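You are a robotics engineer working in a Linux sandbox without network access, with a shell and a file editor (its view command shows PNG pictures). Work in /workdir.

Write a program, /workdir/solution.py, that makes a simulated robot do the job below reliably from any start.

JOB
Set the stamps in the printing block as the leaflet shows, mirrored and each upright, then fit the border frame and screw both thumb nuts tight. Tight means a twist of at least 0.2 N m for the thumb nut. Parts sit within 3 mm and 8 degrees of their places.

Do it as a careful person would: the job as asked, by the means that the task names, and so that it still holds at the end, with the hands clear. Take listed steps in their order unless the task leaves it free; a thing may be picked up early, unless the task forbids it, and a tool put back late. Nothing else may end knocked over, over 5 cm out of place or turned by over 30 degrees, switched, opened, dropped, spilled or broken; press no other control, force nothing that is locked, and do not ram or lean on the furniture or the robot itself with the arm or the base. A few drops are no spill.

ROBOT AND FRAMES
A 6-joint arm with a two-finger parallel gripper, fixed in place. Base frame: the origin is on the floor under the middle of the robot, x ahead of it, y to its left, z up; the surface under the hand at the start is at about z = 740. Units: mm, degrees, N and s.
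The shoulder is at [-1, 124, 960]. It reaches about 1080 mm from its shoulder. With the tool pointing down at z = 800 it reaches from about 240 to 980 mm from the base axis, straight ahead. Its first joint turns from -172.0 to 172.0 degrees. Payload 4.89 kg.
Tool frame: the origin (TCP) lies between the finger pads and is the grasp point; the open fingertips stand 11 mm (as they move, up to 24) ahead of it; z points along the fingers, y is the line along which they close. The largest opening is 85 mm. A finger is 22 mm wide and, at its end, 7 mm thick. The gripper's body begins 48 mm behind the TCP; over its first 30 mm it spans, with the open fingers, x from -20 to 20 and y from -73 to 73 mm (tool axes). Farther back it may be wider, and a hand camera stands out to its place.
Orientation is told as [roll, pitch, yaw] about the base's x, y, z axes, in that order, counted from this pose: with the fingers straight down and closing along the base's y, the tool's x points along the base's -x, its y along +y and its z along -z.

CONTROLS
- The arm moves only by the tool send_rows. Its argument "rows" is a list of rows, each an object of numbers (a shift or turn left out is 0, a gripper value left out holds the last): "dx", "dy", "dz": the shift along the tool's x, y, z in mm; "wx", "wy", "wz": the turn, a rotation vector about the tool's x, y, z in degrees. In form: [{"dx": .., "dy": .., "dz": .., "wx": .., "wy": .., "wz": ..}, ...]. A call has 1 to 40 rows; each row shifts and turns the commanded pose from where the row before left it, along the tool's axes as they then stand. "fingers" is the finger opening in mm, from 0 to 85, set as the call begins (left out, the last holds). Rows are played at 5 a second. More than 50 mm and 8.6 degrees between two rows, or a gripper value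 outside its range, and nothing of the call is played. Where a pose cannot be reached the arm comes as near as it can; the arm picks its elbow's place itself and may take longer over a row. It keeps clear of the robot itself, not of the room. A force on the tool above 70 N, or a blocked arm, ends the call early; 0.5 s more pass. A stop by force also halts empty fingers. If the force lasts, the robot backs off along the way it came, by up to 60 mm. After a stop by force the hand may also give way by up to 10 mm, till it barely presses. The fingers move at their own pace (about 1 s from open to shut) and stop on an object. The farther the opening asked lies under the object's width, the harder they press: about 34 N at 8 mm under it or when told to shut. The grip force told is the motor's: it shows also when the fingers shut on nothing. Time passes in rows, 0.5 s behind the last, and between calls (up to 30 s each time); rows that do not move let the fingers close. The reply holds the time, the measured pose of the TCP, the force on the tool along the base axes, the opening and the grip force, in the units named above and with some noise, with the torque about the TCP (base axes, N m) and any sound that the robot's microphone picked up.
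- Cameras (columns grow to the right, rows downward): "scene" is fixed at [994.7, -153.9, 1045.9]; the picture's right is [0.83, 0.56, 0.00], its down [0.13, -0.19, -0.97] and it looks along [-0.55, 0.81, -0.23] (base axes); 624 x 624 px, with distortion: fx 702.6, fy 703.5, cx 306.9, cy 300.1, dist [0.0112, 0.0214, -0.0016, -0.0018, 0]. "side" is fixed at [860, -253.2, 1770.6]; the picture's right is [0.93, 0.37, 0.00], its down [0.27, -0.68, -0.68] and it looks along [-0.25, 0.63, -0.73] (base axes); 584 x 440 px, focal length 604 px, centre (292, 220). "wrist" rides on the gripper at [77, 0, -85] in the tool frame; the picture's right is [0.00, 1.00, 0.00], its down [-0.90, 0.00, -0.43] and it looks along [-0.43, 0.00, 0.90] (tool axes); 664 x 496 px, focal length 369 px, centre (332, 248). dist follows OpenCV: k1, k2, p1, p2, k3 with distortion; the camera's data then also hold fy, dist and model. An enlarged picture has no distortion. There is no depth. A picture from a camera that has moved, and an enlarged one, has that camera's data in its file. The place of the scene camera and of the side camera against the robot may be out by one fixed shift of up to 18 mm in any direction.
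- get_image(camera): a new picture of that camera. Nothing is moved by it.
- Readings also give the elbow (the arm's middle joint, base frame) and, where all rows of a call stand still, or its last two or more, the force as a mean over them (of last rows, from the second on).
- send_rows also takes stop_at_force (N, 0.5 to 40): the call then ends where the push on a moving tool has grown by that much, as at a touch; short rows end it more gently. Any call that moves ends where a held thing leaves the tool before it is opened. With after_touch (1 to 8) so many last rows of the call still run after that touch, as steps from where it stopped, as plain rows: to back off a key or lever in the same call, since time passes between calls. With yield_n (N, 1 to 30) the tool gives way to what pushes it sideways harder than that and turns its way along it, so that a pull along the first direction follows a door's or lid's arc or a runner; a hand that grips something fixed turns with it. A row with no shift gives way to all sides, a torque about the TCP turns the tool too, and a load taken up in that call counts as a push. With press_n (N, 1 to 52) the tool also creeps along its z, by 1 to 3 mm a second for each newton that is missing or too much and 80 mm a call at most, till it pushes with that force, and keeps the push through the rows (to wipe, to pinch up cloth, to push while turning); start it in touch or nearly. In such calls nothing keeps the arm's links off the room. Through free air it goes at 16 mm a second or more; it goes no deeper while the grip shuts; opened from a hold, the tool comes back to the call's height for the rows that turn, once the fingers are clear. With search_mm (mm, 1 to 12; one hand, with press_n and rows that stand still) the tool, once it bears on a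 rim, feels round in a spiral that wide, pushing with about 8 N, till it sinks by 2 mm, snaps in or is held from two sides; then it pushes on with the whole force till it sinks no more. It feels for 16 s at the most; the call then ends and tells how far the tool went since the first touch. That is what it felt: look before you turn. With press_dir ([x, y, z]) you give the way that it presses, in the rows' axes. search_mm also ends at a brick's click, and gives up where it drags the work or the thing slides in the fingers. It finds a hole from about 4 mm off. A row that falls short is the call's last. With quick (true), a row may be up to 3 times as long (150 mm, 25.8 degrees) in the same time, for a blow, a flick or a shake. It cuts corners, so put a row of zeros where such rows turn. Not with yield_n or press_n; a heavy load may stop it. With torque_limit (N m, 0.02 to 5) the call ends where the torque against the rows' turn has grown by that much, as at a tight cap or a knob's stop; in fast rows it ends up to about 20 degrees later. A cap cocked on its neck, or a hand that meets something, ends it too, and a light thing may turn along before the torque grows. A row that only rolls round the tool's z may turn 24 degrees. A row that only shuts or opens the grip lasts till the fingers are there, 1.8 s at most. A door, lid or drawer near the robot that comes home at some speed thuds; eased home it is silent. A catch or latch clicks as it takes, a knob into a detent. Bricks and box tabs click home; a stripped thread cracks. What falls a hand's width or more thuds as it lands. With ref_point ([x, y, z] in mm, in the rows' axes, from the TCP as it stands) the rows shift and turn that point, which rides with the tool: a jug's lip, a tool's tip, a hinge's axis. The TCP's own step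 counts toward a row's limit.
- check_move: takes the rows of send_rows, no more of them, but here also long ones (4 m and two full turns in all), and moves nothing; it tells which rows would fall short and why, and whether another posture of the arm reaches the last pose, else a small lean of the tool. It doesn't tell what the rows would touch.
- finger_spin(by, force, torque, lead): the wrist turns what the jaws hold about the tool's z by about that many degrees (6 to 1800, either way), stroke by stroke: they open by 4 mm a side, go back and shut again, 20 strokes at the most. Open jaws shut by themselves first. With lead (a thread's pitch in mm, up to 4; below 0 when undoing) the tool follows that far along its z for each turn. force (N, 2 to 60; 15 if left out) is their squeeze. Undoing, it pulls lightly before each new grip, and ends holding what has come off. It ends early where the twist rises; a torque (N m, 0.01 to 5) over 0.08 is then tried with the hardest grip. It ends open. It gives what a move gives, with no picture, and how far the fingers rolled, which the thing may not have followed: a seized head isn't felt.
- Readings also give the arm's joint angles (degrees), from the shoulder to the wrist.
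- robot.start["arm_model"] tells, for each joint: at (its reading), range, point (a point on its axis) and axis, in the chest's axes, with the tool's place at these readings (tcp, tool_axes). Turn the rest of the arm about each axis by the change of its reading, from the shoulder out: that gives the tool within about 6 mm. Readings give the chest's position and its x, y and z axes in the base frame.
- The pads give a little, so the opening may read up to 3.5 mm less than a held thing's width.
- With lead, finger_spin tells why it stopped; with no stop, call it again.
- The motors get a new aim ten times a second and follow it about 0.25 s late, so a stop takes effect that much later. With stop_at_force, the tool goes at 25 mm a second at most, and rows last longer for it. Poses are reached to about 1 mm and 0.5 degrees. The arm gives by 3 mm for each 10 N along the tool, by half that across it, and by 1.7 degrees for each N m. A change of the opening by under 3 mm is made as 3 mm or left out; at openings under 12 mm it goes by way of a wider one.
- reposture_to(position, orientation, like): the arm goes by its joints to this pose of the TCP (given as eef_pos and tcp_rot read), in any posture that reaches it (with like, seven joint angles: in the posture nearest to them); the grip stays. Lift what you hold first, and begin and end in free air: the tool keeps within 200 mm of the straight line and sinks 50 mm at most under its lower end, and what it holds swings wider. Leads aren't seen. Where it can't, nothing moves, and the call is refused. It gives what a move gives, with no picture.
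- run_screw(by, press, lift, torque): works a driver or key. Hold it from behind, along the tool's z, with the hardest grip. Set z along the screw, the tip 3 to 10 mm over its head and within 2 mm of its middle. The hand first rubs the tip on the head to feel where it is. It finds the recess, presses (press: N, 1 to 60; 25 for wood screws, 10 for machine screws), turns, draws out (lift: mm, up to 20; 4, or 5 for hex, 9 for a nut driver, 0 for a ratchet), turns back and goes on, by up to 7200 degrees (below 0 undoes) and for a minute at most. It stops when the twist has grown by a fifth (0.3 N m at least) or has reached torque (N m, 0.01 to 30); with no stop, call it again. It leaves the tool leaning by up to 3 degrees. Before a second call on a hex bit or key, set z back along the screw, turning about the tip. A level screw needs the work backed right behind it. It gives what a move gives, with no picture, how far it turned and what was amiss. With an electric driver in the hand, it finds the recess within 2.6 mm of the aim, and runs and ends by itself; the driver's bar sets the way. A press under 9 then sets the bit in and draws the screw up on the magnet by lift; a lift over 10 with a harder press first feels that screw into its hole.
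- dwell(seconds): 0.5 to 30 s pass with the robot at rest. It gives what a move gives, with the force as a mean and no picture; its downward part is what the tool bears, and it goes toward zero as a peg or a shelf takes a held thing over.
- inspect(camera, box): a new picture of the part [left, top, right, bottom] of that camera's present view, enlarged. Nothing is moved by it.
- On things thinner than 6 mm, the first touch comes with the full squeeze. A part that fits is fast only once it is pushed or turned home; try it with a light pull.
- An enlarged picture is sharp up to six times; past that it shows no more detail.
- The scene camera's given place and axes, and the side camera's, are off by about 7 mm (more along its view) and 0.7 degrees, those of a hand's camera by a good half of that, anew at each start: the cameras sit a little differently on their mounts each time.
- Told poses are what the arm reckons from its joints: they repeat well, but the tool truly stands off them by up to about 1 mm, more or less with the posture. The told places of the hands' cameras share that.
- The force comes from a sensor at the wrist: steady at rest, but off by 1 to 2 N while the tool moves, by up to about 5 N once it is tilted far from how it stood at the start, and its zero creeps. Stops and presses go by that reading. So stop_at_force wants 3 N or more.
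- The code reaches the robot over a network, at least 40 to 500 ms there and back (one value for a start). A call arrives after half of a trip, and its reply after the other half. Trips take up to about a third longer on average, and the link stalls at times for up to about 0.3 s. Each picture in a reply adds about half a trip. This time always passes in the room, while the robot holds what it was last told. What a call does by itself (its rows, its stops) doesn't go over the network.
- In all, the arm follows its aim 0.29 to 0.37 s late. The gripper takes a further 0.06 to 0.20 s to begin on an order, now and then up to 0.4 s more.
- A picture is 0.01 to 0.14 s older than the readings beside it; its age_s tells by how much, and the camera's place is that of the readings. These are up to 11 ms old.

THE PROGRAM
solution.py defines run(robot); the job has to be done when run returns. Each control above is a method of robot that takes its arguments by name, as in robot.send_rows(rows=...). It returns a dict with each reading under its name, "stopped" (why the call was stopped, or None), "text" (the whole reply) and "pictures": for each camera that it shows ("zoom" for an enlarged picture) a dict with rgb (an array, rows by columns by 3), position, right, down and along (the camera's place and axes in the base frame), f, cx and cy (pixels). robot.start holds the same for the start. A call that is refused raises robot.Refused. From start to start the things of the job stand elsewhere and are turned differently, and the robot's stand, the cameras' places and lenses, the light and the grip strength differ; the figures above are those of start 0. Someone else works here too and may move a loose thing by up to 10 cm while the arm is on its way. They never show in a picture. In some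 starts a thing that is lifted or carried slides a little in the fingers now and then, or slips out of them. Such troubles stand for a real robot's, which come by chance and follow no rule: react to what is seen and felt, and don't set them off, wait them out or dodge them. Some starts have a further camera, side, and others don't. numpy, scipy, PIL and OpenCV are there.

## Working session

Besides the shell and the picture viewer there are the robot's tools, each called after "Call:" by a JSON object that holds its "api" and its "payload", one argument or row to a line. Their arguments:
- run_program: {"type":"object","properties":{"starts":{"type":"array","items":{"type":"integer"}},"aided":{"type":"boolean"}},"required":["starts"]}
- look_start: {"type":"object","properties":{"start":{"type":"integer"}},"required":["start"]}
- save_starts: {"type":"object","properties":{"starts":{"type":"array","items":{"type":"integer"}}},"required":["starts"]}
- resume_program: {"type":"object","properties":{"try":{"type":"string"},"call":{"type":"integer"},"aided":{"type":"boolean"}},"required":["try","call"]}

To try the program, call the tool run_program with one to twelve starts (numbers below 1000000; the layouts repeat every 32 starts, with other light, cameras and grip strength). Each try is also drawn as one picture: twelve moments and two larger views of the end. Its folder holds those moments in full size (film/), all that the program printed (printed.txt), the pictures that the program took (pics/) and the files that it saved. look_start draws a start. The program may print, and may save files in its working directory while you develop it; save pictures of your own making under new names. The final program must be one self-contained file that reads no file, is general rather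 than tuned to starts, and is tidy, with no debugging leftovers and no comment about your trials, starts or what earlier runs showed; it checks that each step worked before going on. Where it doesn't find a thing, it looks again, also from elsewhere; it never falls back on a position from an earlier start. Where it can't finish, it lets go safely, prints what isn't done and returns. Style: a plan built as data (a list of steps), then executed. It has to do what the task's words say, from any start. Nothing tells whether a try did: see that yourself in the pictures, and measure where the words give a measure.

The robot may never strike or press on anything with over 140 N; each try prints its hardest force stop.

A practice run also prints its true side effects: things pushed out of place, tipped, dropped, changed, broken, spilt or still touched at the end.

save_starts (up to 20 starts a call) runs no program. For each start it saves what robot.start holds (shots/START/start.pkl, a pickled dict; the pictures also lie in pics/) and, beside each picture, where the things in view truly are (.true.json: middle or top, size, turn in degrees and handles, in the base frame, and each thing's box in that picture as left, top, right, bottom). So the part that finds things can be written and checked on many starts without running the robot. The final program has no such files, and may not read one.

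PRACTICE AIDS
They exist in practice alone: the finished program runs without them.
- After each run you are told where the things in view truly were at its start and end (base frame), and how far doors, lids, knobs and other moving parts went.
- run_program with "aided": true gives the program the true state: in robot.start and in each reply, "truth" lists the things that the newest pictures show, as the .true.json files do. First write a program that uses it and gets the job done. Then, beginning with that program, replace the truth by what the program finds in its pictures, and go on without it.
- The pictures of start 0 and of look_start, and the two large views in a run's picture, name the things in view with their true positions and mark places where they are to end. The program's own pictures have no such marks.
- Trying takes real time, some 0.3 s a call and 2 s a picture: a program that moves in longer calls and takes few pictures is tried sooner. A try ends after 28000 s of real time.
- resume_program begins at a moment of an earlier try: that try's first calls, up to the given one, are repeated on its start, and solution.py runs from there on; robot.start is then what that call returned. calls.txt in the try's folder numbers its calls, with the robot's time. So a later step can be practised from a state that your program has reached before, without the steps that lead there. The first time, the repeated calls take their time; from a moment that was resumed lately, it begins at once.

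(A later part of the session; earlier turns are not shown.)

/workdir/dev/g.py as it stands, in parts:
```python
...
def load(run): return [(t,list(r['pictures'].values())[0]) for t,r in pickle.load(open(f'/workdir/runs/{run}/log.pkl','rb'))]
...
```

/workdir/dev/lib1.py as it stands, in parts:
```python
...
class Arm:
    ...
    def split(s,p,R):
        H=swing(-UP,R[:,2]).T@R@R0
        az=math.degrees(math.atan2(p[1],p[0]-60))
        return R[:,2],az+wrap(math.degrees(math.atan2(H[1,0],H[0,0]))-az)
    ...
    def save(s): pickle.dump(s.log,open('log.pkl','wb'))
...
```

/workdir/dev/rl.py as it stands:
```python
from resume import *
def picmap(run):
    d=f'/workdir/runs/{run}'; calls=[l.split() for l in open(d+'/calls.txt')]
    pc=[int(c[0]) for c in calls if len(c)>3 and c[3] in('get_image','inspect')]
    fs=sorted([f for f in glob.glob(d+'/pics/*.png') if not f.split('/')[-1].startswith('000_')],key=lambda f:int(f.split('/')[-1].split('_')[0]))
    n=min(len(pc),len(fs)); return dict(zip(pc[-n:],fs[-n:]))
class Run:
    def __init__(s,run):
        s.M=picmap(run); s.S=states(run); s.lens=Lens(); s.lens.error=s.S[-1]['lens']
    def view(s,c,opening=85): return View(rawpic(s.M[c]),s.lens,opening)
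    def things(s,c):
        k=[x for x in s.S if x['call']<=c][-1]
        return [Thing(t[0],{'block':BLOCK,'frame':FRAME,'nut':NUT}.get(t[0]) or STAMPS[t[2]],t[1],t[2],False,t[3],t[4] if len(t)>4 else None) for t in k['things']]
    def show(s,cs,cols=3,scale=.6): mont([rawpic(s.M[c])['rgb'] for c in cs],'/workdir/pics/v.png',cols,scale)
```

View /workdir/pics/v.png

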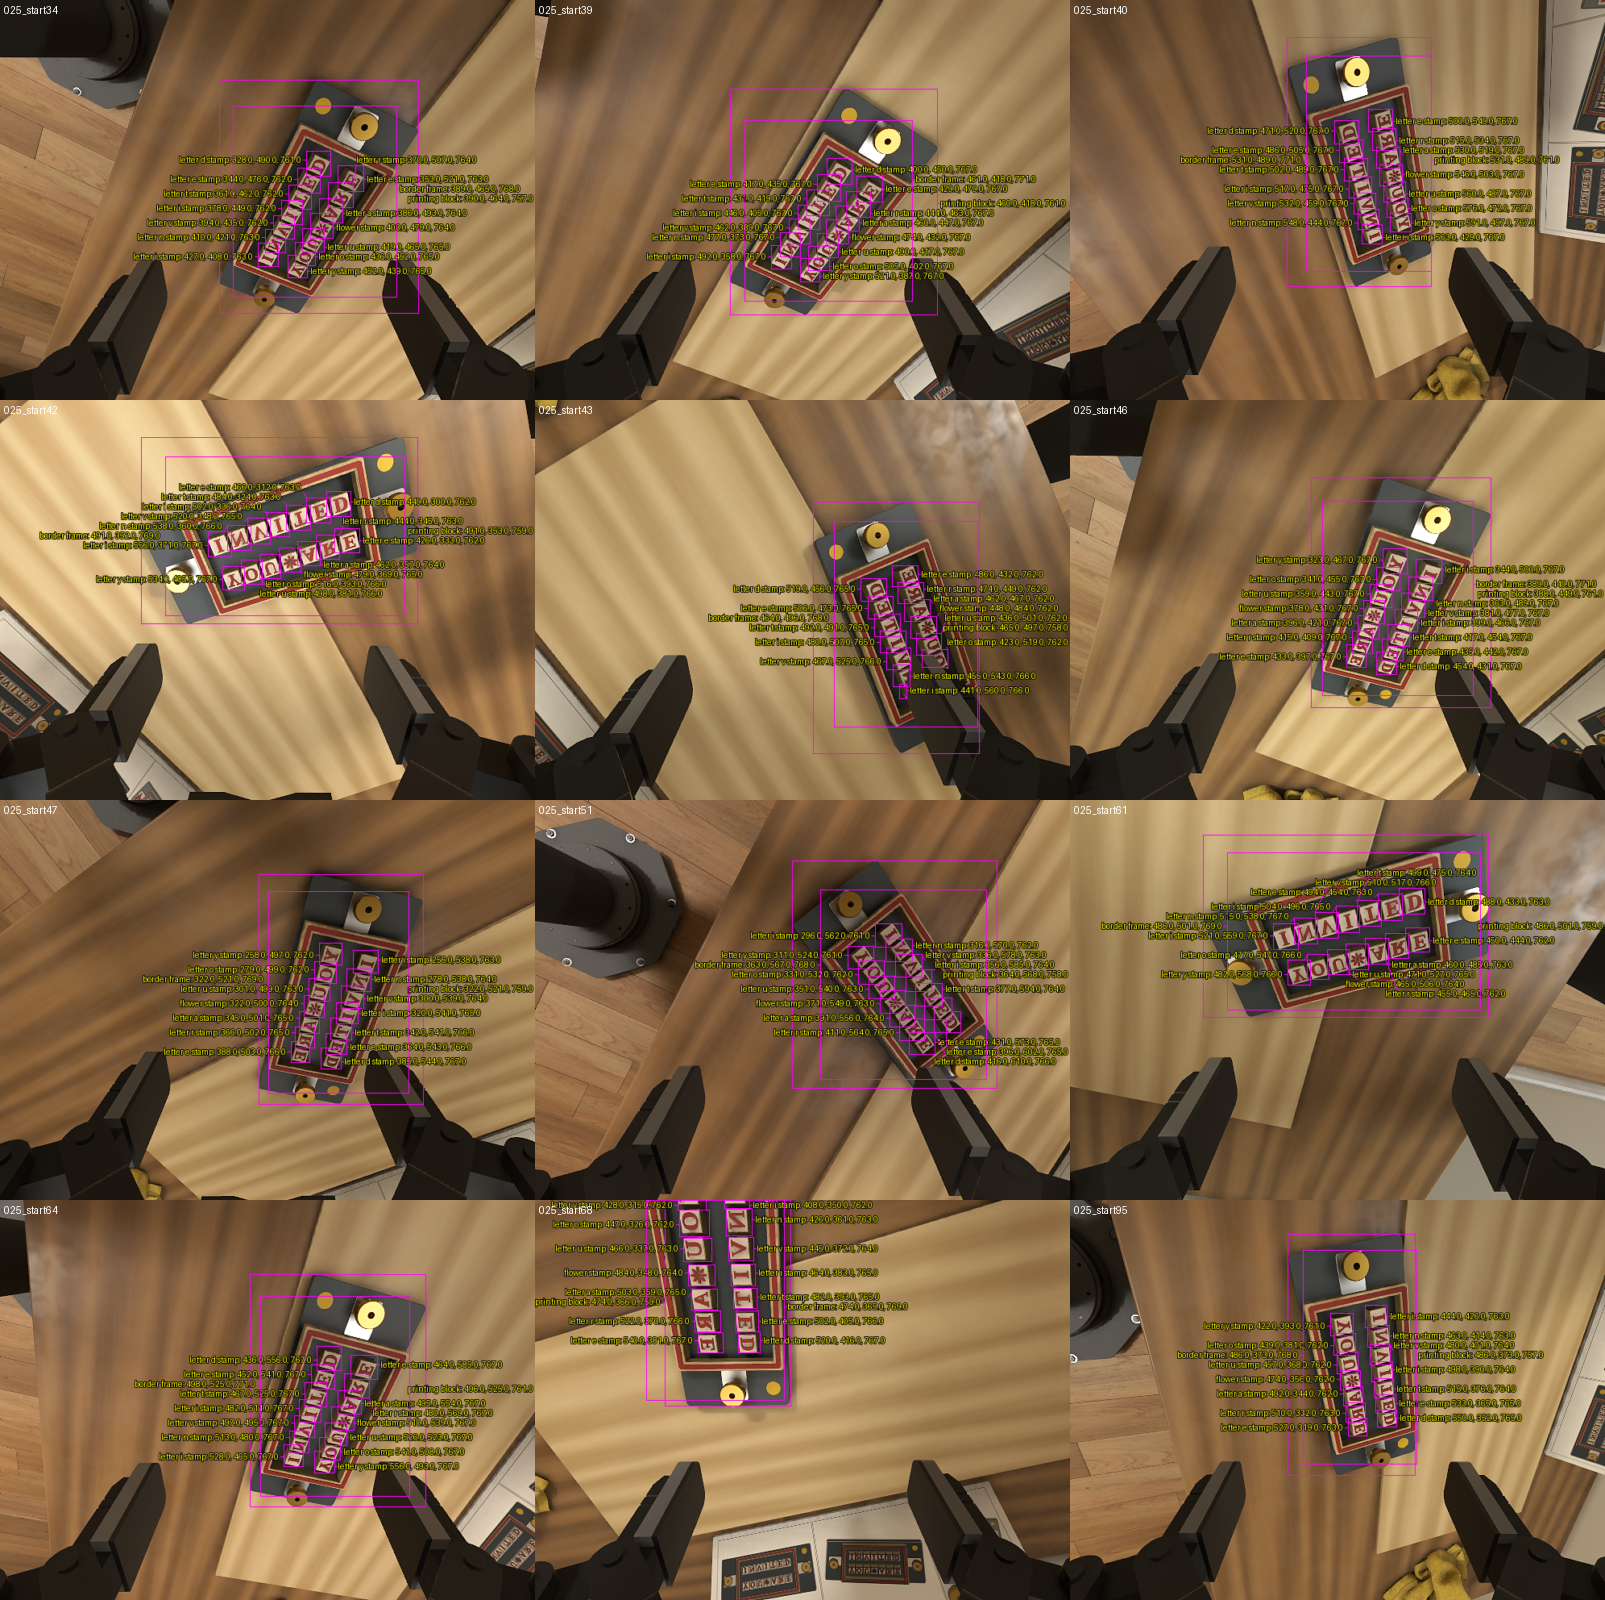

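```bash
cd /workdir/dev; cat > m25.py <<'E'
import numpy as np
names="y o u * a r e i n v i t e d".split()
D={
68:((475,367,-150),(474,366,-150),[(428,315,-149),(447,326,31),(466,337,-150),(484,348,31),(503,359,-150),(522,370,-149),(540,381,-150),(464,383,-150),(426,361,-150),(445,372,-150),(408,350,-150),(482,393,-149),(502,405,-150),(520,416,-149)],(474,365,30)),
64:((496,525,-45),(496,525,-45),[(556,493,-45),(541,508,-45),(526,523,-45),(510,539,-45),(495,554,-45),(480,569,-45),(464,585,-45),(482,511,135),(513,480,-44),(497,495,-45),(528,465,-45),(467,525,-45),(452,541,-45),(436,556,-45)],(498,525,-45)),
61:((487,502,76),(486,501,76),[(482,568,75),(477,547,-105),(471,527,76),(465,506,-104),(460,485,75),(455,465,75),(494,454,76),(504,496,-105),(515,538,76),(510,517,76),(521,559,-105),(499,475,76),(450,444,75),(488,433,75)],(486,501,75)),
95:((487,375,145),(486,373,145),[(422,393,145),(439,381,-35),(457,368,145),(474,356,55),(492,344,145),(510,332,145),(533,365,145),(498,390,-35),(463,414,145),(480,401,145),(444,426,145),(515,376,145),(527,319,145),(550,352,145)],(486,373,-35)),
39:((461,419,-45),(460,418,-45),[(521,387,-45),(505,402,135),(490,417,-45),(474,432,135),(460,447,-45),(444,463,-45),(417,435,-45),(492,358,135),(477,373,-45),(462,389,-45),(446,405,-45),(431,419,-45),(429,479,-45),(400,450,-45)],(461,418,135)),
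42:((478,383,48),(491,353,34),[(534,405,33),(516,393,-146),(498,381,34),(479,369,-146),(462,357,34),(444,345,34),(426,333,34),(556,371,-146),(538,360,34),(520,348,34),(502,336,-147),(484,324,34),(466,312,34),(449,300,34)],(491,352,-146)),
34:((392,466,-39),(390,464,-39),[(452,439,-39),(436,452,141),(419,465,-39),(403,479,-129),(386,493,-39),(370,507,-39),(344,476,-39),(378,449,-39),(410,421,-39),(394,435,-39),(427,408,-39),(361,462,-39),(353,521,-39),(328,490,-39)],(389,465,140)),
40:((532,489,-45),(531,489,-45),[(591,457,-45),(576,472,-45),(560,487,-45),(546,503,-45),(530,519,-45),(515,534,-46),(486,505,-45),(517,475,-45),(548,444,-45),(532,459,-45),(563,429,135),(502,489,-45),(500,549,-45),(471,520,-45)],(531,489,135)),
43:((466,498,126),(465,497,127),[(410,536,127),(423,519,-53),(436,501,127),(448,484,-143),(462,467,127),(474,449,126),(486,432,127),(480,507,-53),(455,543,127),(467,525,126),(441,560,127),(492,491,127),(506,473,127),(519,456,126)],(464,496,126)),
46:((388,449,148),(388,449,148),[(323,467,148),(341,455,-32),(359,443,148),(378,431,-122),(396,421,148),(415,409,148),(433,397,148),(399,466,148),(363,489,148),(381,477,148),(344,500,148),(417,454,148),(435,442,148),(454,431,148)],(389,449,-33)),
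47:((323,522,-177),(322,521,-177),[(258,497,-178),(279,499,-177),(301,499,-177),(322,500,2),(345,501,-177),(366,502,-178),(364,543,-178),(256,538,3),(278,538,-177),(300,539,-178),(320,541,-177),(342,541,-178),(388,503,-177),(385,544,-178)],(322,521,3)),
51:((365,568,-158),(364,568,-158),[(311,524,-158),(331,532,22),(351,540,-158),(371,549,-158),(391,556,-158),(411,564,-158),(431,573,-158),(356,585,-158),(316,570,-158),(336,578,-158),(296,562,22),(377,594,-158),(396,602,-158),(416,610,-158)],(363,567,-158)),
}
sym={'o':180,'i':180,'*':90}
for s,(b0,b,st,fr) in D.items():
    a=np.radians(b[2]);R=np.array([[np.cos(a),np.sin(a)],[-np.sin(a),np.cos(a)]])
    rows=[['?']*7,['?']*7];w=0;wa=0
    for n,p in zip(names,st):
        q=R@(np.array(p[:2])-b[:2]);k=int(round(q[0]/21.6));r=0 if q[1]>0 else 1
        rows[r][3-k]=n;w=max(w,np.hypot(q[0]-k*21.6,abs(q[1])-20.1))
        m=sym.get(n,360);wa=max(wa,abs((p[2]-b[2]+m/2)%m-m/2))
    print(s,''.join(rows[0]),''.join(rows[1]),'worst %.1f mm %d deg'%(w,wa),'| frame %.1f mm %d deg'%(np.hypot(fr[0]-b[0],fr[1]-b[1]),abs((fr[2]-b[2]+90)%180-90)),'| block moved %.0f mm %d deg'%(np.hypot(b[0]-b0[0],b[1]-b0[1]),b[2]-b0[2]))
E
python3 m25.py; ls ../runs/025_start42/film; ls ../runs/025_start42/pics | tail -60 | tr '\n' ' '; echo; awk '$1>1020' ../runs/025_start42/calls.txt | awk '{printf "%s:%s:%s ", $1,$2,$4}'; echo; grep -n "def tighten" -A62 ../solution.py
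```

```text
68 you*are invited worst 1.4 mm 1 deg | frame 1.0 mm 0 deg | block moved 1 mm 0 deg
64 you*are invited worst 1.2 mm 1 deg | frame 2.0 mm 0 deg | block moved 0 mm 0 deg
61 you*are invited worst 1.8 mm 1 deg | frame 0.0 mm 1 deg | block moved 1 mm 0 deg
95 you*are invited worst 1.1 mm 0 deg | frame 0.0 mm 0 deg | block moved 2 mm 0 deg
39 you*are invited worst 1.9 mm 0 deg | frame 1.0 mm 0 deg | block moved 1 mm 0 deg
42 you*are invited worst 1.6 mm 1 deg | frame 1.0 mm 0 deg | block moved 33 mm -14 deg
34 you*are invited worst 1.3 mm 0 deg | frame 1.4 mm 1 deg | block moved 3 mm 0 deg
40 you*are invited worst 1.2 mm 1 deg | frame 0.0 mm 0 deg | block moved 1 mm 0 deg
43 you*are invited worst 2.3 mm 1 deg | frame 1.4 mm 1 deg | block moved 1 mm 1 deg
46 you*are invited worst 1.2 mm 0 deg | frame 1.0 mm 1 deg | block moved 0 mm 0 deg
47 you*are invited worst 1.4 mm 1 deg | frame 0.0 mm 0 deg | block moved 1 mm 0 deg
51 you*are invited worst 1.7 mm 0 deg | frame 1.4 mm 0 deg | block moved 1 mm 0 deg
00_0s.png
01_56s.png
02_112s.png
03_226s.png
04_357s.png
05_554s.png
06_765s.png
07_994s.png
08_1222s.png
09_1570s.png
10_1934s.png
11_2423s.png
953_zoom.json 953_zoom.png 955_zoom.json 955_zoom.png 956_zoom.json 956_zoom.png 958_zoom.json 958_zoom.png 959_zoom.json 959_zoom.png 961_zoom.json 961_zoom.png 962_zoom.json 962_zoom.png 964_zoom.json 964_zoom.png 965_zoom.json 965_zoom.png 967_zoom.json 967_zoom.png 968_zoom.json 968_zoom.png 970_zoom.json 970_zoom.png 971_zoom.json 971_zoom.png 973_zoom.json 973_zoom.png 974_zoom.json 974_zoom.png 976_zoom.json 976_zoom.png 977_zoom.json 977_zoom.png 979_zoom.json 979_zoom.png 980_zoom.json 980_zoom.png 983_zoom.json 983_zoom.png 984_zoom.json 984_zoom.png 986_zoom.json 986_zoom.png 987_zoom.json 987_zoom.png 989_zoom.json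 989_zoom.png 990_zoom.json 990_zoom.png 992_zoom.json 992_zoom.png 993_zoom.json 993_zoom.png 995_zoom.json 995_zoom.png 997_zoom.json 997_zoom.png 999_zoom.json 999_zoom.png 
1021:2167.8:send_rows 1022:2169.1:send_rows 1023:2170.4:send_rows 1024:2171.7:send_rows 1025:2172.9:send_rows 1026:2174.2:send_rows 1027:2175.4:send_rows 1028:2176.7:send_rows 1029:2178.1:send_rows 1030:2179.3:send_rows 1031:2180.5:send_rows 1032:2181.7:send_rows 1033:2183.1:send_rows 1034:2184.4:send_rows 1035:2185.6:send_rows 1036:2186.8:send_rows 1037:2188.0:send_rows 1038:2189.3:send_rows 1039:2190.5:send_rows 1040:2191.7:send_rows 1041:2193.0:send_rows 1042:2195.0:send_rows 1043:2197.8:send_rows 1044:2199.4:send_rows 1045:2201.5:send_rows 1046:2202.7:send_rows 1047:2203.9:send_rows 1048:2205.2:send_rows 1049:2206.4:send_rows 1050:2207.7:send_rows 1051:2208.9:send_rows 1052:2210.1:send_rows 1053:2211.3:send_rows 1054:2212.5:send_rows 1055:2213.8:send_rows 1056:2215.1:send_rows 1057:2216.3:send_rows 1058:2217.5:send_rows 1059:2218.8:send_rows 1060:2220.0:send_rows 1061:2221.3:send_rows 1062:2222.6:send_rows 1063:2223.9:send_rows 1064:2225.2:send_rows 1065:2226.4:send_rows 1066:2228.2:send_rows 1067:2231.1:send_rows 1068:2232.7:send_rows 1069:2235.0:send_rows 1070:2236.2:send_rows 1071:2237.4:send_rows 1072:2238.8:send_rows 1073:2240.0:send_rows 1074:2241.3:send_rows 1075:2242.5:send_rows 1076:2243.7:send_rows 1077:2244.9:send_rows 1078:2246.1:send_rows 1079:2247.3:send_rows 1080:2248.5:send_rows 1081:2249.8:send_rows 1082:2251.0:send_rows 1083:2252.2:send_rows 1084:2253.5:send_rows 1085:2254.8:send_rows 1086:2256.0:send_rows 1087:2257.2:send_rows 1088:2258.3:send_rows 1089:2259.6:send_rows 1090:2261.5:send_rows 1091:2264.4:send_rows 1092:2266.0:send_rows 1093:2268.1:send_rows 1094:2269.3:send_rows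 1095:2270.5:send_rows 1096:2271.7:send_rows 1097:2273.0:send_rows 1098:2274.2:send_rows 1099:2275.4:send_rows 1100:2276.6:send_rows 1101:2277.8:send_rows 1102:2279.0:send_rows 1103:2280.2:send_rows 1104:2281.4:send_rows 1105:2282.7:send_rows 1106:2284.0:send_rows 1107:2285.2:send_rows 1108:2286.4:send_rows 1109:2287.7:send_rows 1110:2289.0:send_rows 1111:2290.2:send_rows 1112:2291.4:send_rows 1113:2292.7:send_rows 1114:2294.5:send_rows 1115:2297.3:send_rows 1116:2299.0:send_rows 1117:2301.2:send_rows 1118:2302.4:send_rows 1119:2303.6:send_rows 1120:2305.0:send_rows 1121:2306.2:send_rows 1122:2307.4:send_rows 1123:2308.7:send_rows 1124:2309.9:send_rows 1125:2311.2:send_rows 1126:2312.4:send_rows 1127:2313.7:send_rows 1128:2314.9:send_rows 1129:2316.1:send_rows 1130:2317.4:send_rows 1131:2318.6:send_rows 1132:2319.8:send_rows 1133:2321.1:send_rows 1134:2322.3:send_rows 1135:2323.6:send_rows 1136:2324.8:send_rows 1137:2326.1:send_rows 1138:2328.1:send_rows 1139:2330.9:send_rows 1140:2332.4:send_rows 1141:2334.0:send_rows 1142:2336.2:send_rows 1143:2337.4:send_rows 1144:2338.7:send_rows 1145:2339.8:send_rows 1146:2341.2:send_rows 1147:2342.3:send_rows 1148:2343.7:send_rows 1149:2345.0:send_rows 1150:2346.3:send_rows 1151:2347.5:send_rows 1152:2348.7:send_rows 1153:2350.0:send_rows 1154:2351.2:send_rows 1155:2352.5:send_rows 1156:2353.7:send_rows 1157:2354.9:send_rows 1158:2356.1:send_rows 1159:2357.3:send_rows 1160:2358.5:send_rows 1161:2359.7:send_rows 1162:2360.9:send_rows 1163:2363.0:send_rows 1164:2365.8:send_rows 1165:2367.5:send_rows 1166:2369.7:send_rows 1167:2371.0:send_rows 1168:2372.3:send_rows 1169:2373.5:send_rows 1170:2374.7:send_rows 1171:2376.0:send_rows 1172:2377.2:send_rows 1173:2378.6:send_rows 1174:2379.8:send_rows 1175:2380.9:send_rows 1176:2382.2:send_rows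 1177:2383.4:send_rows 1178:2384.6:send_rows 1179:2385.8:send_rows 1180:2387.7:send_rows 1181:2389.9:send_rows 1182:2391.7:send_rows 1183:2393.7:send_rows 1184:2395.1:send_rows 1185:2396.2:send_rows 1186:2397.4:send_rows 1187:2399.2:send_rows 1188:2401.9:send_rows 1189:2402.5:get_image 1190:2404.9:send_rows 1191:2405.4:inspect 1192:2408.0:send_rows 1193:2408.5:inspect 1194:2410.9:send_rows 1195:2411.3:inspect 1196:2414.0:send_rows 1197:2414.5:inspect 1198:2416.3:send_rows 1199:2416.9:inspect 1200:2419.1:send_rows 1201:2419.5:inspect 1202:2420.1:get_image 1203:2423.1:send_rows 
1907:    def tighten(self, seat):
1908-        """Turns the nut by its whole head, in strokes clear of the frame's wall, till it proves tight twice running."""
1909-        arm, block = self.arm, self.bench.block
1910-        arm.back_off(block.axis * 12)
1911-        arm.grip(NUT_OPENING)
1912-        turns = [block.pose[:3, :3] @ spin(UP * (side + NUT_STROKE / 2)) @ POINTING_DOWN for side in (0, 180)]
1913-        rotation = min(turns, key=lambda turn: abs(arm.linkage.roll(rigid(arm.pose[:3, 3], turn)) + NUT_STROKE / 2))
1914-        self.centre_on_stud(seat, FRAME_HEIGHT + 10, rotation)
1915-        self.centre_on_stud(seat, FRAME_HEIGHT - 3, rotation)
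1916-        start, twists = arm.aim, [0.0]
1917-        for _ in range(20):
1918-            twists.append(self.stroke())
1919-            if min(twists[-2:]) >= TIGHT:
1920-                print(f"The nut bears a twist of {twists[-1]:.2f} N m.")
1921-                return arm.back_off(block.axis * 45)
1922-            arm.settle(start)
1923-        raise Trouble("the nut doesn't get tight")
1924-
1925-    def inspect(self, step):
1926-        if not self.bench.check_fitted():
1927-            raise Trouble("a part doesn't sit in its place")
1928-
1929-    def withdraw(self):
1930-        """Leaves the hand empty, open and high above the work."""
1931-        self.recover()
1932-        with contextlib.suppress(Trouble):
1933-            self.arm.travel(shifted(self.arm.aim, UP * max(0.0, TABLE_HEIGHT + 250 - self.arm.aim[2, 3])), fingers=85)
1934-
1935-
1936-# ---------------------------------------------------------------- the plan
1937-
1938-TRIES_PER_STEP = 8
1939-
1940-
1941-@dataclass(eq=False)
1942-class Step:
1943-    name: str
1944-    action: Callable
1945-    kind: str = None
1946-    letter: str = None
1947-    seat: np.ndarray = None  # where its part is to end, in the block's frame
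1948-
1949-
1950-def make_plan():
1951-    stamps = [Step(f"set the stamp {letter} in row {row + 1}, pocket {column + 1}", Worker.set_stamp, "stamp", letter,
1952-                   rigid((*pocket_centre(row, column), -POCKET_DEPTH - STAMP_FOOT)))
1953-              for row, letters in enumerate(LEAFLET) for column, letter in enumerate(letters)]
1954-    nuts = [Step(f"screw the {side} thumb nut tight", Worker.screw_nut, "nut", seat=rigid((x, 0, TAB_THICK - NUT_FOOT)))
1955-            for side, x in (("left", -STUD_X), ("right", STUD_X))]
1956-    return [Step("find the block and the parts", Worker.find_work),
1957-            *stamps,
1958-            Step("check the stamps", Worker.inspect),
1959-            Step("fit the border frame", Worker.fit_frame, "frame", seat=rigid()),
1960-            *nuts,
1961-            Step("check the finished block", Worker.inspect)]
1962-
1963-
1964-def execute(plan, worker):
1965-    """Always works on the first open step. After trouble it frees the hand and looks over everything again."""
1966-    tries, troubled = collections.Counter(), False
1967-    while (step := next((step for step in plan if not worker.is_done(step)), None)) and tries[step] < TRIES_PER_STEP:
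1968-        try:
1969-            if troubled:
```

View /workdir/runs/025_start42/film.png

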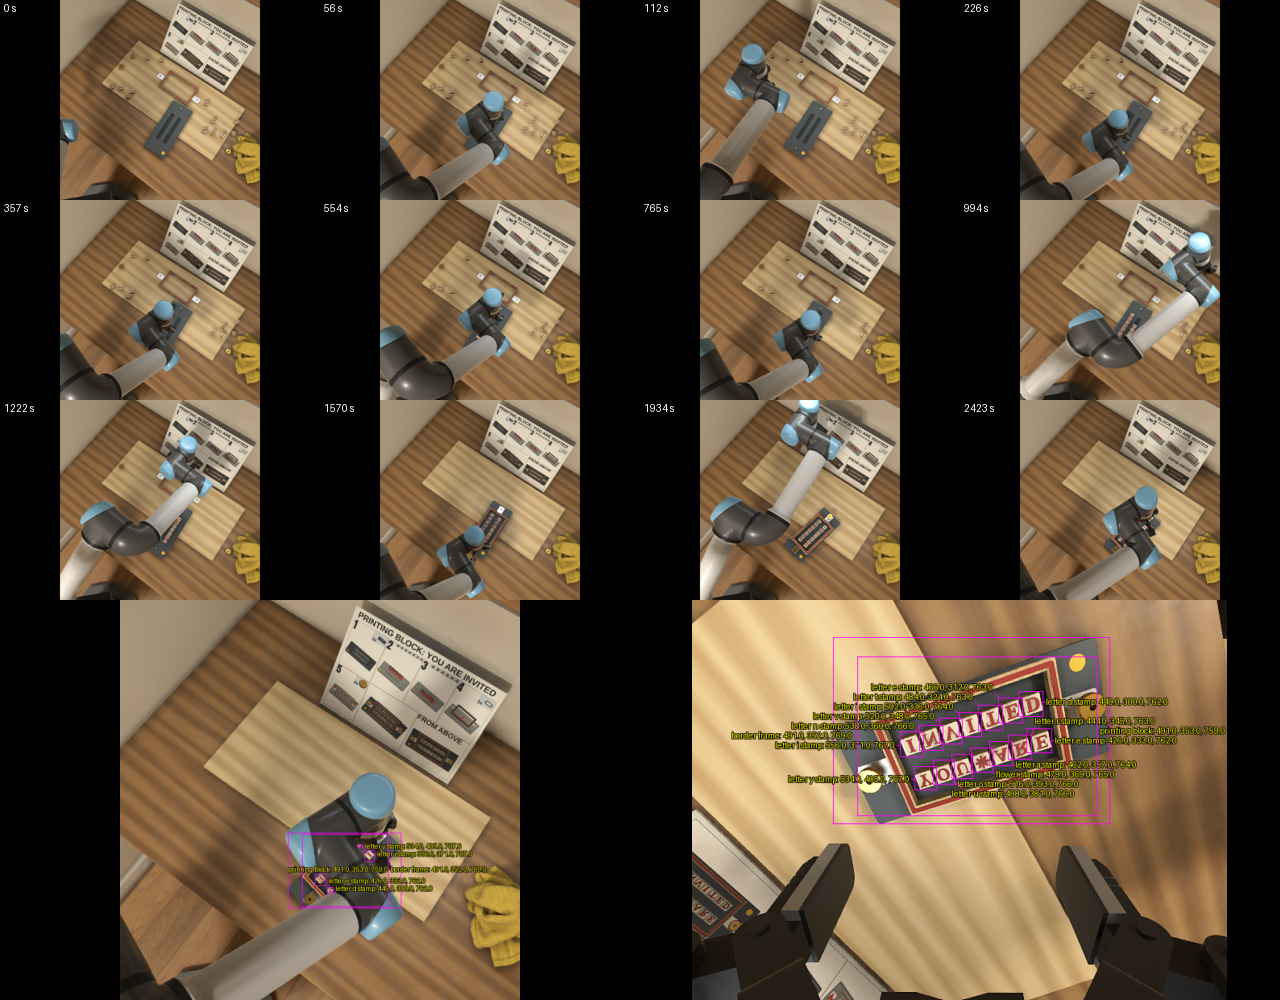

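```bash
cd /workdir; awk '$2>1420 && $2<1900' runs/025_start42/calls.txt | awk '{k=$4; if(k!=p){printf "\n%s %s %s", $1,$2,k; n=0} else printf " [%s]",$2; p=k}'; echo; sed -n '/def screw_nut/,/def tighten/p' solution.py; grep -n "^STUD_X\|^FIRM\|^TIGHT\|^NUT_" solution.py
```

```text
718 1479.5 finger_spin
719 1481.2 send_rows [1483.1]
721 1483.5 get_image
722 1490.8 send_rows [1492.4] [1493.8]
725 1494.2 get_image
726 1496.1 send_rows [1497.8] [1499.9] [1501.1] [1502.3] [1503.5] [1504.7] [1506.0] [1507.2] [1508.4] [1509.6] [1510.8] [1512.1] [1513.3] [1514.5] [1515.7] [1517.0] [1518.2] [1519.5] [1520.7] [1521.9] [1523.1] [1524.3] [1526.4] [1529.3] [1530.8] [1532.2] [1533.7] [1535.3] [1537.3] [1538.5] [1539.8] [1541.1] [1542.4] [1543.7] [1545.0] [1546.2] [1547.5] [1548.7] [1550.1] [1551.3] [1552.5] [1553.9] [1555.1] [1556.4] [1557.6] [1558.8] [1560.0] [1561.9] [1564.5] [1565.9] [1567.5] [1569.7] [1571.0] [1572.1] [1573.3] [1574.8] [1576.0] [1577.2] [1578.4] [1580.2] [1583.1]
788 1583.5 get_image
789 1586.0 send_rows
790 1586.5 inspect
791 1589.1 send_rows
792 1589.7 inspect
793 1592.2 send_rows
794 1592.6 inspect
795 1595.8 send_rows
796 1596.2 inspect
797 1598.5 send_rows
798 1598.9 inspect
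799 1602.0 send_rows
800 1602.5 inspect
801 1609.1 send_rows
802 1609.5 inspect
803 1611.2 send_rows [1612.6] [1617.8] [1619.2] [1621.4] [1623.0] [1625.3] [1629.8]
811 1630.3 inspect
812 1632.2 send_rows [1635.6] [1637.8] [1639.0] [1641.1] [1643.8] [1647.2]
819 1647.6 inspect
820 1649.9 send_rows
821 1650.3 inspect
822 1653.6 send_rows
823 1654.0 inspect
824 1658.7 send_rows
825 1659.1 inspect
826 1660.7 send_rows [1662.1] [1663.5] [1665.0] [1670.0] [1671.5] [1672.8] [1674.3] [1675.8] [1678.1] [1679.7] [1682.0] [1686.4]
839 1686.8 inspect
840 1689.1 send_rows [1692.5] [1695.0] [1696.4] [1698.2] [1700.8] [1703.5]
847 1703.8 inspect
848 1706.1 send_rows
849 1706.5 inspect
850 1708.8 send_rows
851 1709.3 inspect
852 1713.5 send_rows
853 1713.9 inspect
854 1715.5 send_rows [1716.9] [1722.2] [1723.6] [1725.0] [1726.4] [1727.8] [1730.1] [1731.7] [1734.1] [1743.2] [1744.5]
866 1745.0 inspect
867 1745.8 get_image
868 1747.4 send_rows [1748.8] [1751.1]
871 1751.5 get_image
872 1753.2 send_rows [1754.6] [1756.0] [1758.1] [1767.2] [1769.4] [1778.5] [1780.3] [1782.8]
881 1783.3 inspect
882 1783.8 get_image
883 1786.3 send_rows [1789.1] [1791.4] [1794.1] [1798.1]
888 1798.7 inspect [1799.3]
890 1801.9 send_rows
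891 1802.3 inspect [1802.9]
893 1805.4 send_rows
894 1805.8 inspect [1806.4]
896 1808.9 send_rows
897 1809.3 inspect [1810.0]
899 1812.4 send_rows
900 1812.9 inspect [1813.5]
902 1816.0 send_rows
903 1816.3 inspect [1817.0]
905 1819.5 send_rows
906 1819.9 inspect [1820.5]
908 1823.0 send_rows
909 1823.5 inspect [1824.1]
911 1826.7 send_rows
912 1827.1 inspect [1827.7]
914 1830.1 send_rows
915 1830.7 inspect [1831.3]
917 1833.8 send_rows
918 1834.2 inspect [1834.8]
920 1837.3 send_rows
921 1837.7 inspect [1838.3]
923 1840.8 send_rows
924 1841.3 inspect [1841.9]
926 1844.4 send_rows
927 1844.8 inspect [1845.4]
929 1848.9 send_rows
930 1849.3 inspect [1850.0]
932 1859.7 send_rows
933 1860.1 inspect
934 1862.0 send_rows
935 1862.5 inspect
936 1865.0 send_rows
937 1865.4 inspect
938 1866.1 get_image
939 1899.9 send_rows
    def screw_nut(self, step):
        (nut, seat), arm, block = self.fetch(step), self.arm, self.bench.block
        nut.seat = seat
        if self.held:
            self.start_thread(seat)
        else:
            above = placed(block.pose, seat[:3, 3] + UP * 70)
            arm.travel(arm.linkage.pose(above, -block.axis, 0), fingers=NUT_OPENING)
        self.run_down(seat)
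        self.tighten(seat)
        self.confirm(nut, step, seat, [arm.view(), *self.bench.views_of_seat(nut)])

    def turn_nut(self, by, step, pitch=0.0, centre=(0, 0, 0)):
        """Turns the hand clockwise about a point in it, sinking by the pitch for each turn, till the nut is tight."""
        arm = self.arm
        axis = rigid(placed(arm.pose, centre), self.bench.block.pose[:3, :3])
        angles = np.linspace(0, by, 1 + math.ceil(abs(by) / step))[1:]
        arm.follow([axis @ rigid(UP * -pitch * angle / 360, spin(UP * -angle)) @ inverse(axis) @ arm.aim
                    for angle in angles], torque_limit=FIRM)

    def start_thread(self, seat):
        """Sets the nut on its stud and lets go of it only after a first turn, once it resists a light pull."""
        arm, block = self.arm, self.bench.block
        for _ in range(3):
            self.insert(seat)
            turn = min(320, 160 - arm.linkage.roll(arm.pose))
            self.turn_nut(turn, 8, THREAD_PITCH, self.hold[:3, 3])
            caught = arm.feel(block.axis * 3.5, step=0.6, force=3)
            self.check_grip()
            if caught:
                arm.grip(NUT_OPENING)
                self.held, arm.load = None, np.zeros((0, 3))
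                return
            self.turn_nut(-turn, 8, THREAD_PITCH, self.hold[:3, 3])
            arm.back_off(block.axis * 15)
        raise Trouble("the nut doesn't catch the thread")

    def centre_on_stud(self, seat, height, rotation=None):
        """Brings the open fingers round the nut, with their tips at this height above the block."""
        arm, block = self.arm, self.bench.block
        view = arm.view()
        self.bench.refit_block([view])
        at = placed(block.pose, (*seat[:2, 3], height + fingertip(2 * NUT_KNURL)))
        rotation = swing(view.tool[:3, 2], -block.axis) @ view.tool[:3, :3] if rotation is None else rotation
        arm.settle(arm.as_read(rigid(at, rotation), view))

    def run_down(self, seat):
        """Spins the nut down to the frame, with the fingertips just above the frame's wall."""
        for _ in range(2):
            self.centre_on_stud(seat, FRAME_HEIGHT + 0.8)
            self.arm.spin_fingers(by=900, force=20, lead=0.2)
            if self.arm.reading["stopped"]:
                return

    def twist(self):
        """The torque that the hand feels against a clockwise turn of the nut."""
        return self.arm.reading["moment"] @ self.bench.block.axis

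    def stroke(self):
        """Grips the nut and turns it on by a stroke, or till it is firm. Returns the highest twist that it bore."""
        arm = self.arm
        arm.follow([arm.aim] * 3)
        idle, highest = self.twist(), 0.0
        arm.grip(0)
        if abs(arm.opening - 2 * NUT_KNURL) > 2.5:
            self.release(NUT_OPENING, self.bench.block.axis * 45)
            raise Trouble("the nut isn't between the fingers")
        for _ in range(round(NUT_STROKE / NUT_STEP)):
            arm.follow([twisted(arm.aim, np.r_[0, 0, 0, self.bench.block.axis * -NUT_STEP])])
            highest = max(highest, self.twist() - idle)
            if highest >= FIRM or arm.reading["stopped"]:
                break
        arm.grip(NUT_OPENING)
        return highest

    def tighten(self, seat):
23:TIGHT, FIRM = 0.2, 0.35  # N m: the twist that a nut must bear, and the one that it is given if the grip allows
28:STUD_X, STUD_RADIUS, STUD_HEIGHT, THREAD_PITCH = 119.3, 3.0, 12.0, 1.25
30:NUT_KNURL, NUT_FACE, NUT_COLLAR, NUT_BORE, NUT_FOOT, NUT_TOP = 13.2, 12.5, 8.0, 3.3, -9.2, 10.0
1599:NUT_OPENING, NUT_STROKE, NUT_STEP = 2 * NUT_KNURL + 8, 50.0, 2.5
```

```bash
cd /workdir; python3 - <<'E'
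from PIL import Image, ImageDraw
import glob
fs=[]
for n in (721,725,788,867,871,882):
    fs+=[f for f in glob.glob(f'runs/025_start42/pics/{n}_*.png')]
print(fs)
W,H=532,397
out=Image.new('RGB',(W*3,H*2))
for i,f in enumerate(fs[:6]):
    im=Image.open(f).convert('RGB').resize((W,H)); ImageDraw.Draw(im).text((4,4),f.split('/')[-1],fill='white'); out.paste(im,(i%3*W,i//3*H))
out.save('pics/v.png')
import json
for f in fs:
    print(f, json.load(open(f[:-3]+'json')))
E
```

```text
[]
```

View /workdir/pics/v.png

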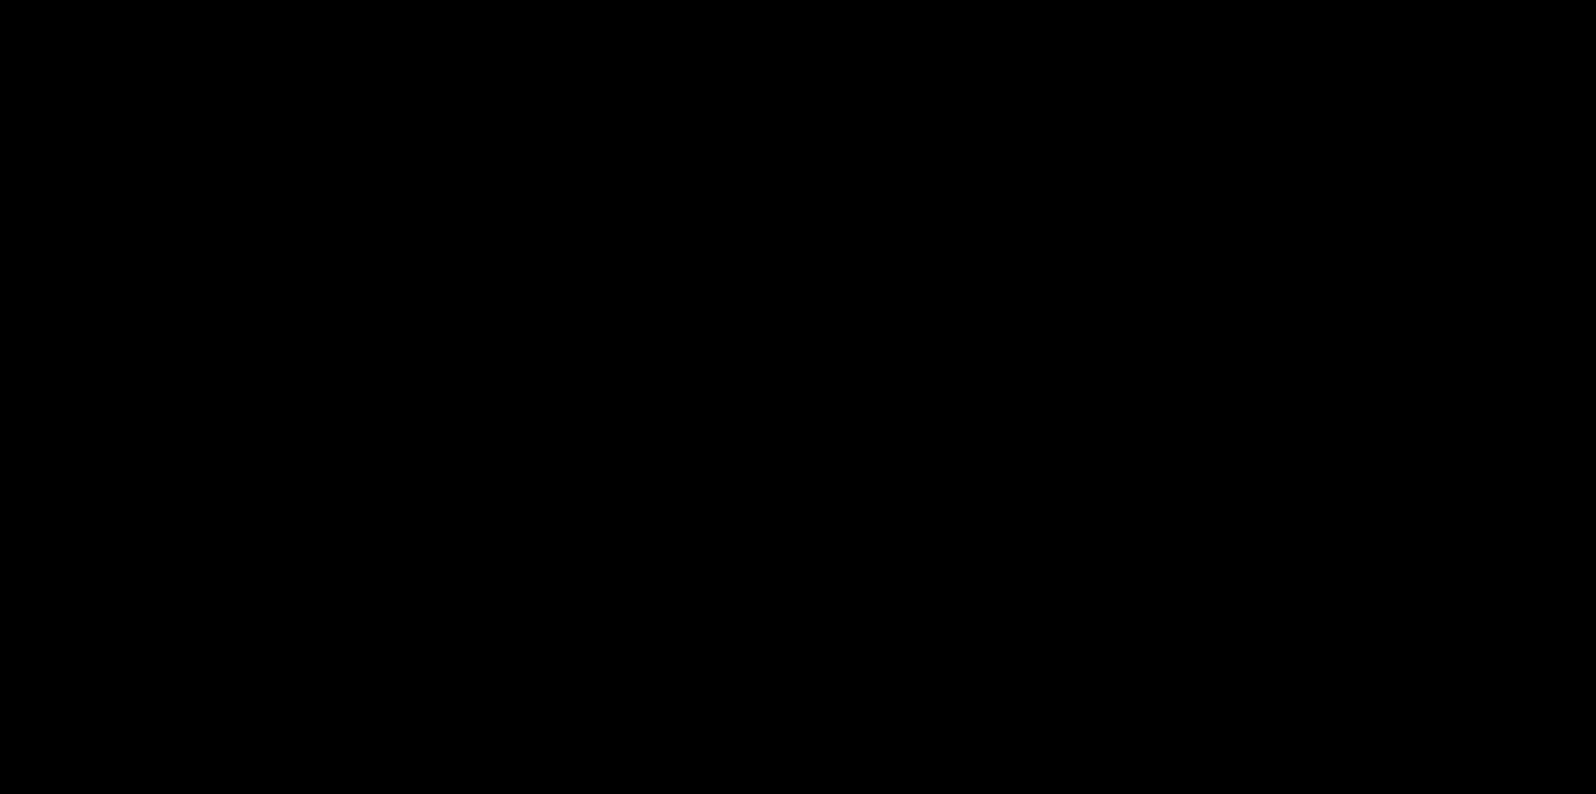

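```bash
cd /workdir; grep -n "def picmap" -A16 dev/rl.py; ls runs/025_start42/pics | grep -v zoom | grep png | sort -n | tail -30 | tr '\n' ' '; grep -c "" runs/025_start42/calls.txt; ls runs/025_start42/pics | grep -c png
```

```text
2:def picmap(run):
3-    d=f'/workdir/runs/{run}'; calls=[l.split() for l in open(d+'/calls.txt')]
4-    pc=[int(c[0]) for c in calls if len(c)>3 and c[3] in('get_image','inspect')]
5-    fs=sorted([f for f in glob.glob(d+'/pics/*.png') if not f.split('/')[-1].startswith('000_')],key=lambda f:int(f.split('/')[-1].split('_')[0]))
6-    n=min(len(pc),len(fs)); return dict(zip(pc[-n:],fs[-n:]))
7-class Run:
8-    def __init__(s,run):
9-        s.M=picmap(run); s.S=states(run); s.lens=Lens(); s.lens.error=s.S[-1]['lens']
10-    def view(s,c,opening=85): return View(rawpic(s.M[c]),s.lens,opening)
11-    def things(s,c):
12-        k=[x for x in s.S if x['call']<=c][-1]
13-        return [Thing(t[0],{'block':BLOCK,'frame':FRAME,'nut':NUT}.get(t[0]) or STAMPS[t[2]],t[1],t[2],False,t[3],t[4] if len(t)>4 else None) for t in k['things']]
14-    def show(s,cs,cols=3,scale=.6): mont([rawpic(s.M[c])['rgb'] for c in cs],'/workdir/pics/v.png',cols,scale)
554_wrist.png 615_wrist.png 635_wrist.png 642_wrist.png 649_wrist.png 675_wrist.png 679_wrist.png 685_wrist.png 693_wrist.png 713_wrist.png 719_wrist.png 732_wrist.png 756_wrist.png 762_wrist.png 768_wrist.png 772_wrist.png 778_wrist.png 783_wrist.png 847_wrist.png 928_wrist.png 932_wrist.png 943_wrist.png 1000_wrist.png 1053_wrist.png 1067_wrist.png 1072_wrist.png 1077_wrist.png 1082_wrist.png 1255_wrist.png 1268_wrist.png 1203
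360
```

```bash
cd /workdir; python3 - <<'E'
from PIL import Image, ImageDraw
import glob,json
d='/workdir/runs/025_start42'; calls=[l.split() for l in open(d+'/calls.txt')]
pc=[int(c[0]) for c in calls if len(c)>3 and c[3] in('get_image','inspect')]
fs=sorted([f for f in glob.glob(d+'/pics/*.png') if not f.split('/')[-1].startswith('000_')],key=lambda f:int(f.split('/')[-1].split('_')[0]))
n=min(len(pc),len(fs)); M=dict(zip(pc[-n:],fs[-n:])); print(len(pc),len(fs))
W,H=532,397
out=Image.new('RGB',(W*3,H*3))
for i,c in enumerate((721,725,788,802,825,853,867,871,882)):
    f=M[c]; im=Image.open(f).convert('RGB').resize((W,H)); ImageDraw.Draw(im).text((4,4),f'call {c} '+f.split('/')[-1],fill='white'); out.paste(im,(i%3*W,i//3*H))
    j=json.load(open(f[:-3]+'json')); print(c,f.split('/')[-1],j.get('position'),j.get('right'))
out.save('pics/v.png')
E
```

```text
357 357
721 778_wrist.png [443.1, 354.5, 896.9] [0.7978, -0.603, 0.0029]
725 783_wrist.png [372.7, 218.5, 892.8] [-0.955, 0.2966, -0.0091]
788 847_wrist.png [353.1, 228.8, 925.3] [-0.8236, 0.5671, -0.0066]
802 861_zoom.png [637.5, 175.2, 833.7] [-0.409, 0.9125, 0.0006]
825 885_zoom.png [564.1, 144.0, 820.7] [-0.6987, 0.7154, -0.0033]
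853 913_zoom.png [609.5, 294.9, 916.0] [0.7249, 0.6889, -0.0031]
867 928_wrist.png [627.6, 497.6, 911.9] [0.3557, -0.9346, -0.0097]
871 932_wrist.png [627.3, 494.2, 898.8] [0.3557, -0.9343, -0.0246]
882 943_wrist.png [627.4, 492.3, 910.4] [0.3501, -0.9363, -0.0251]
```

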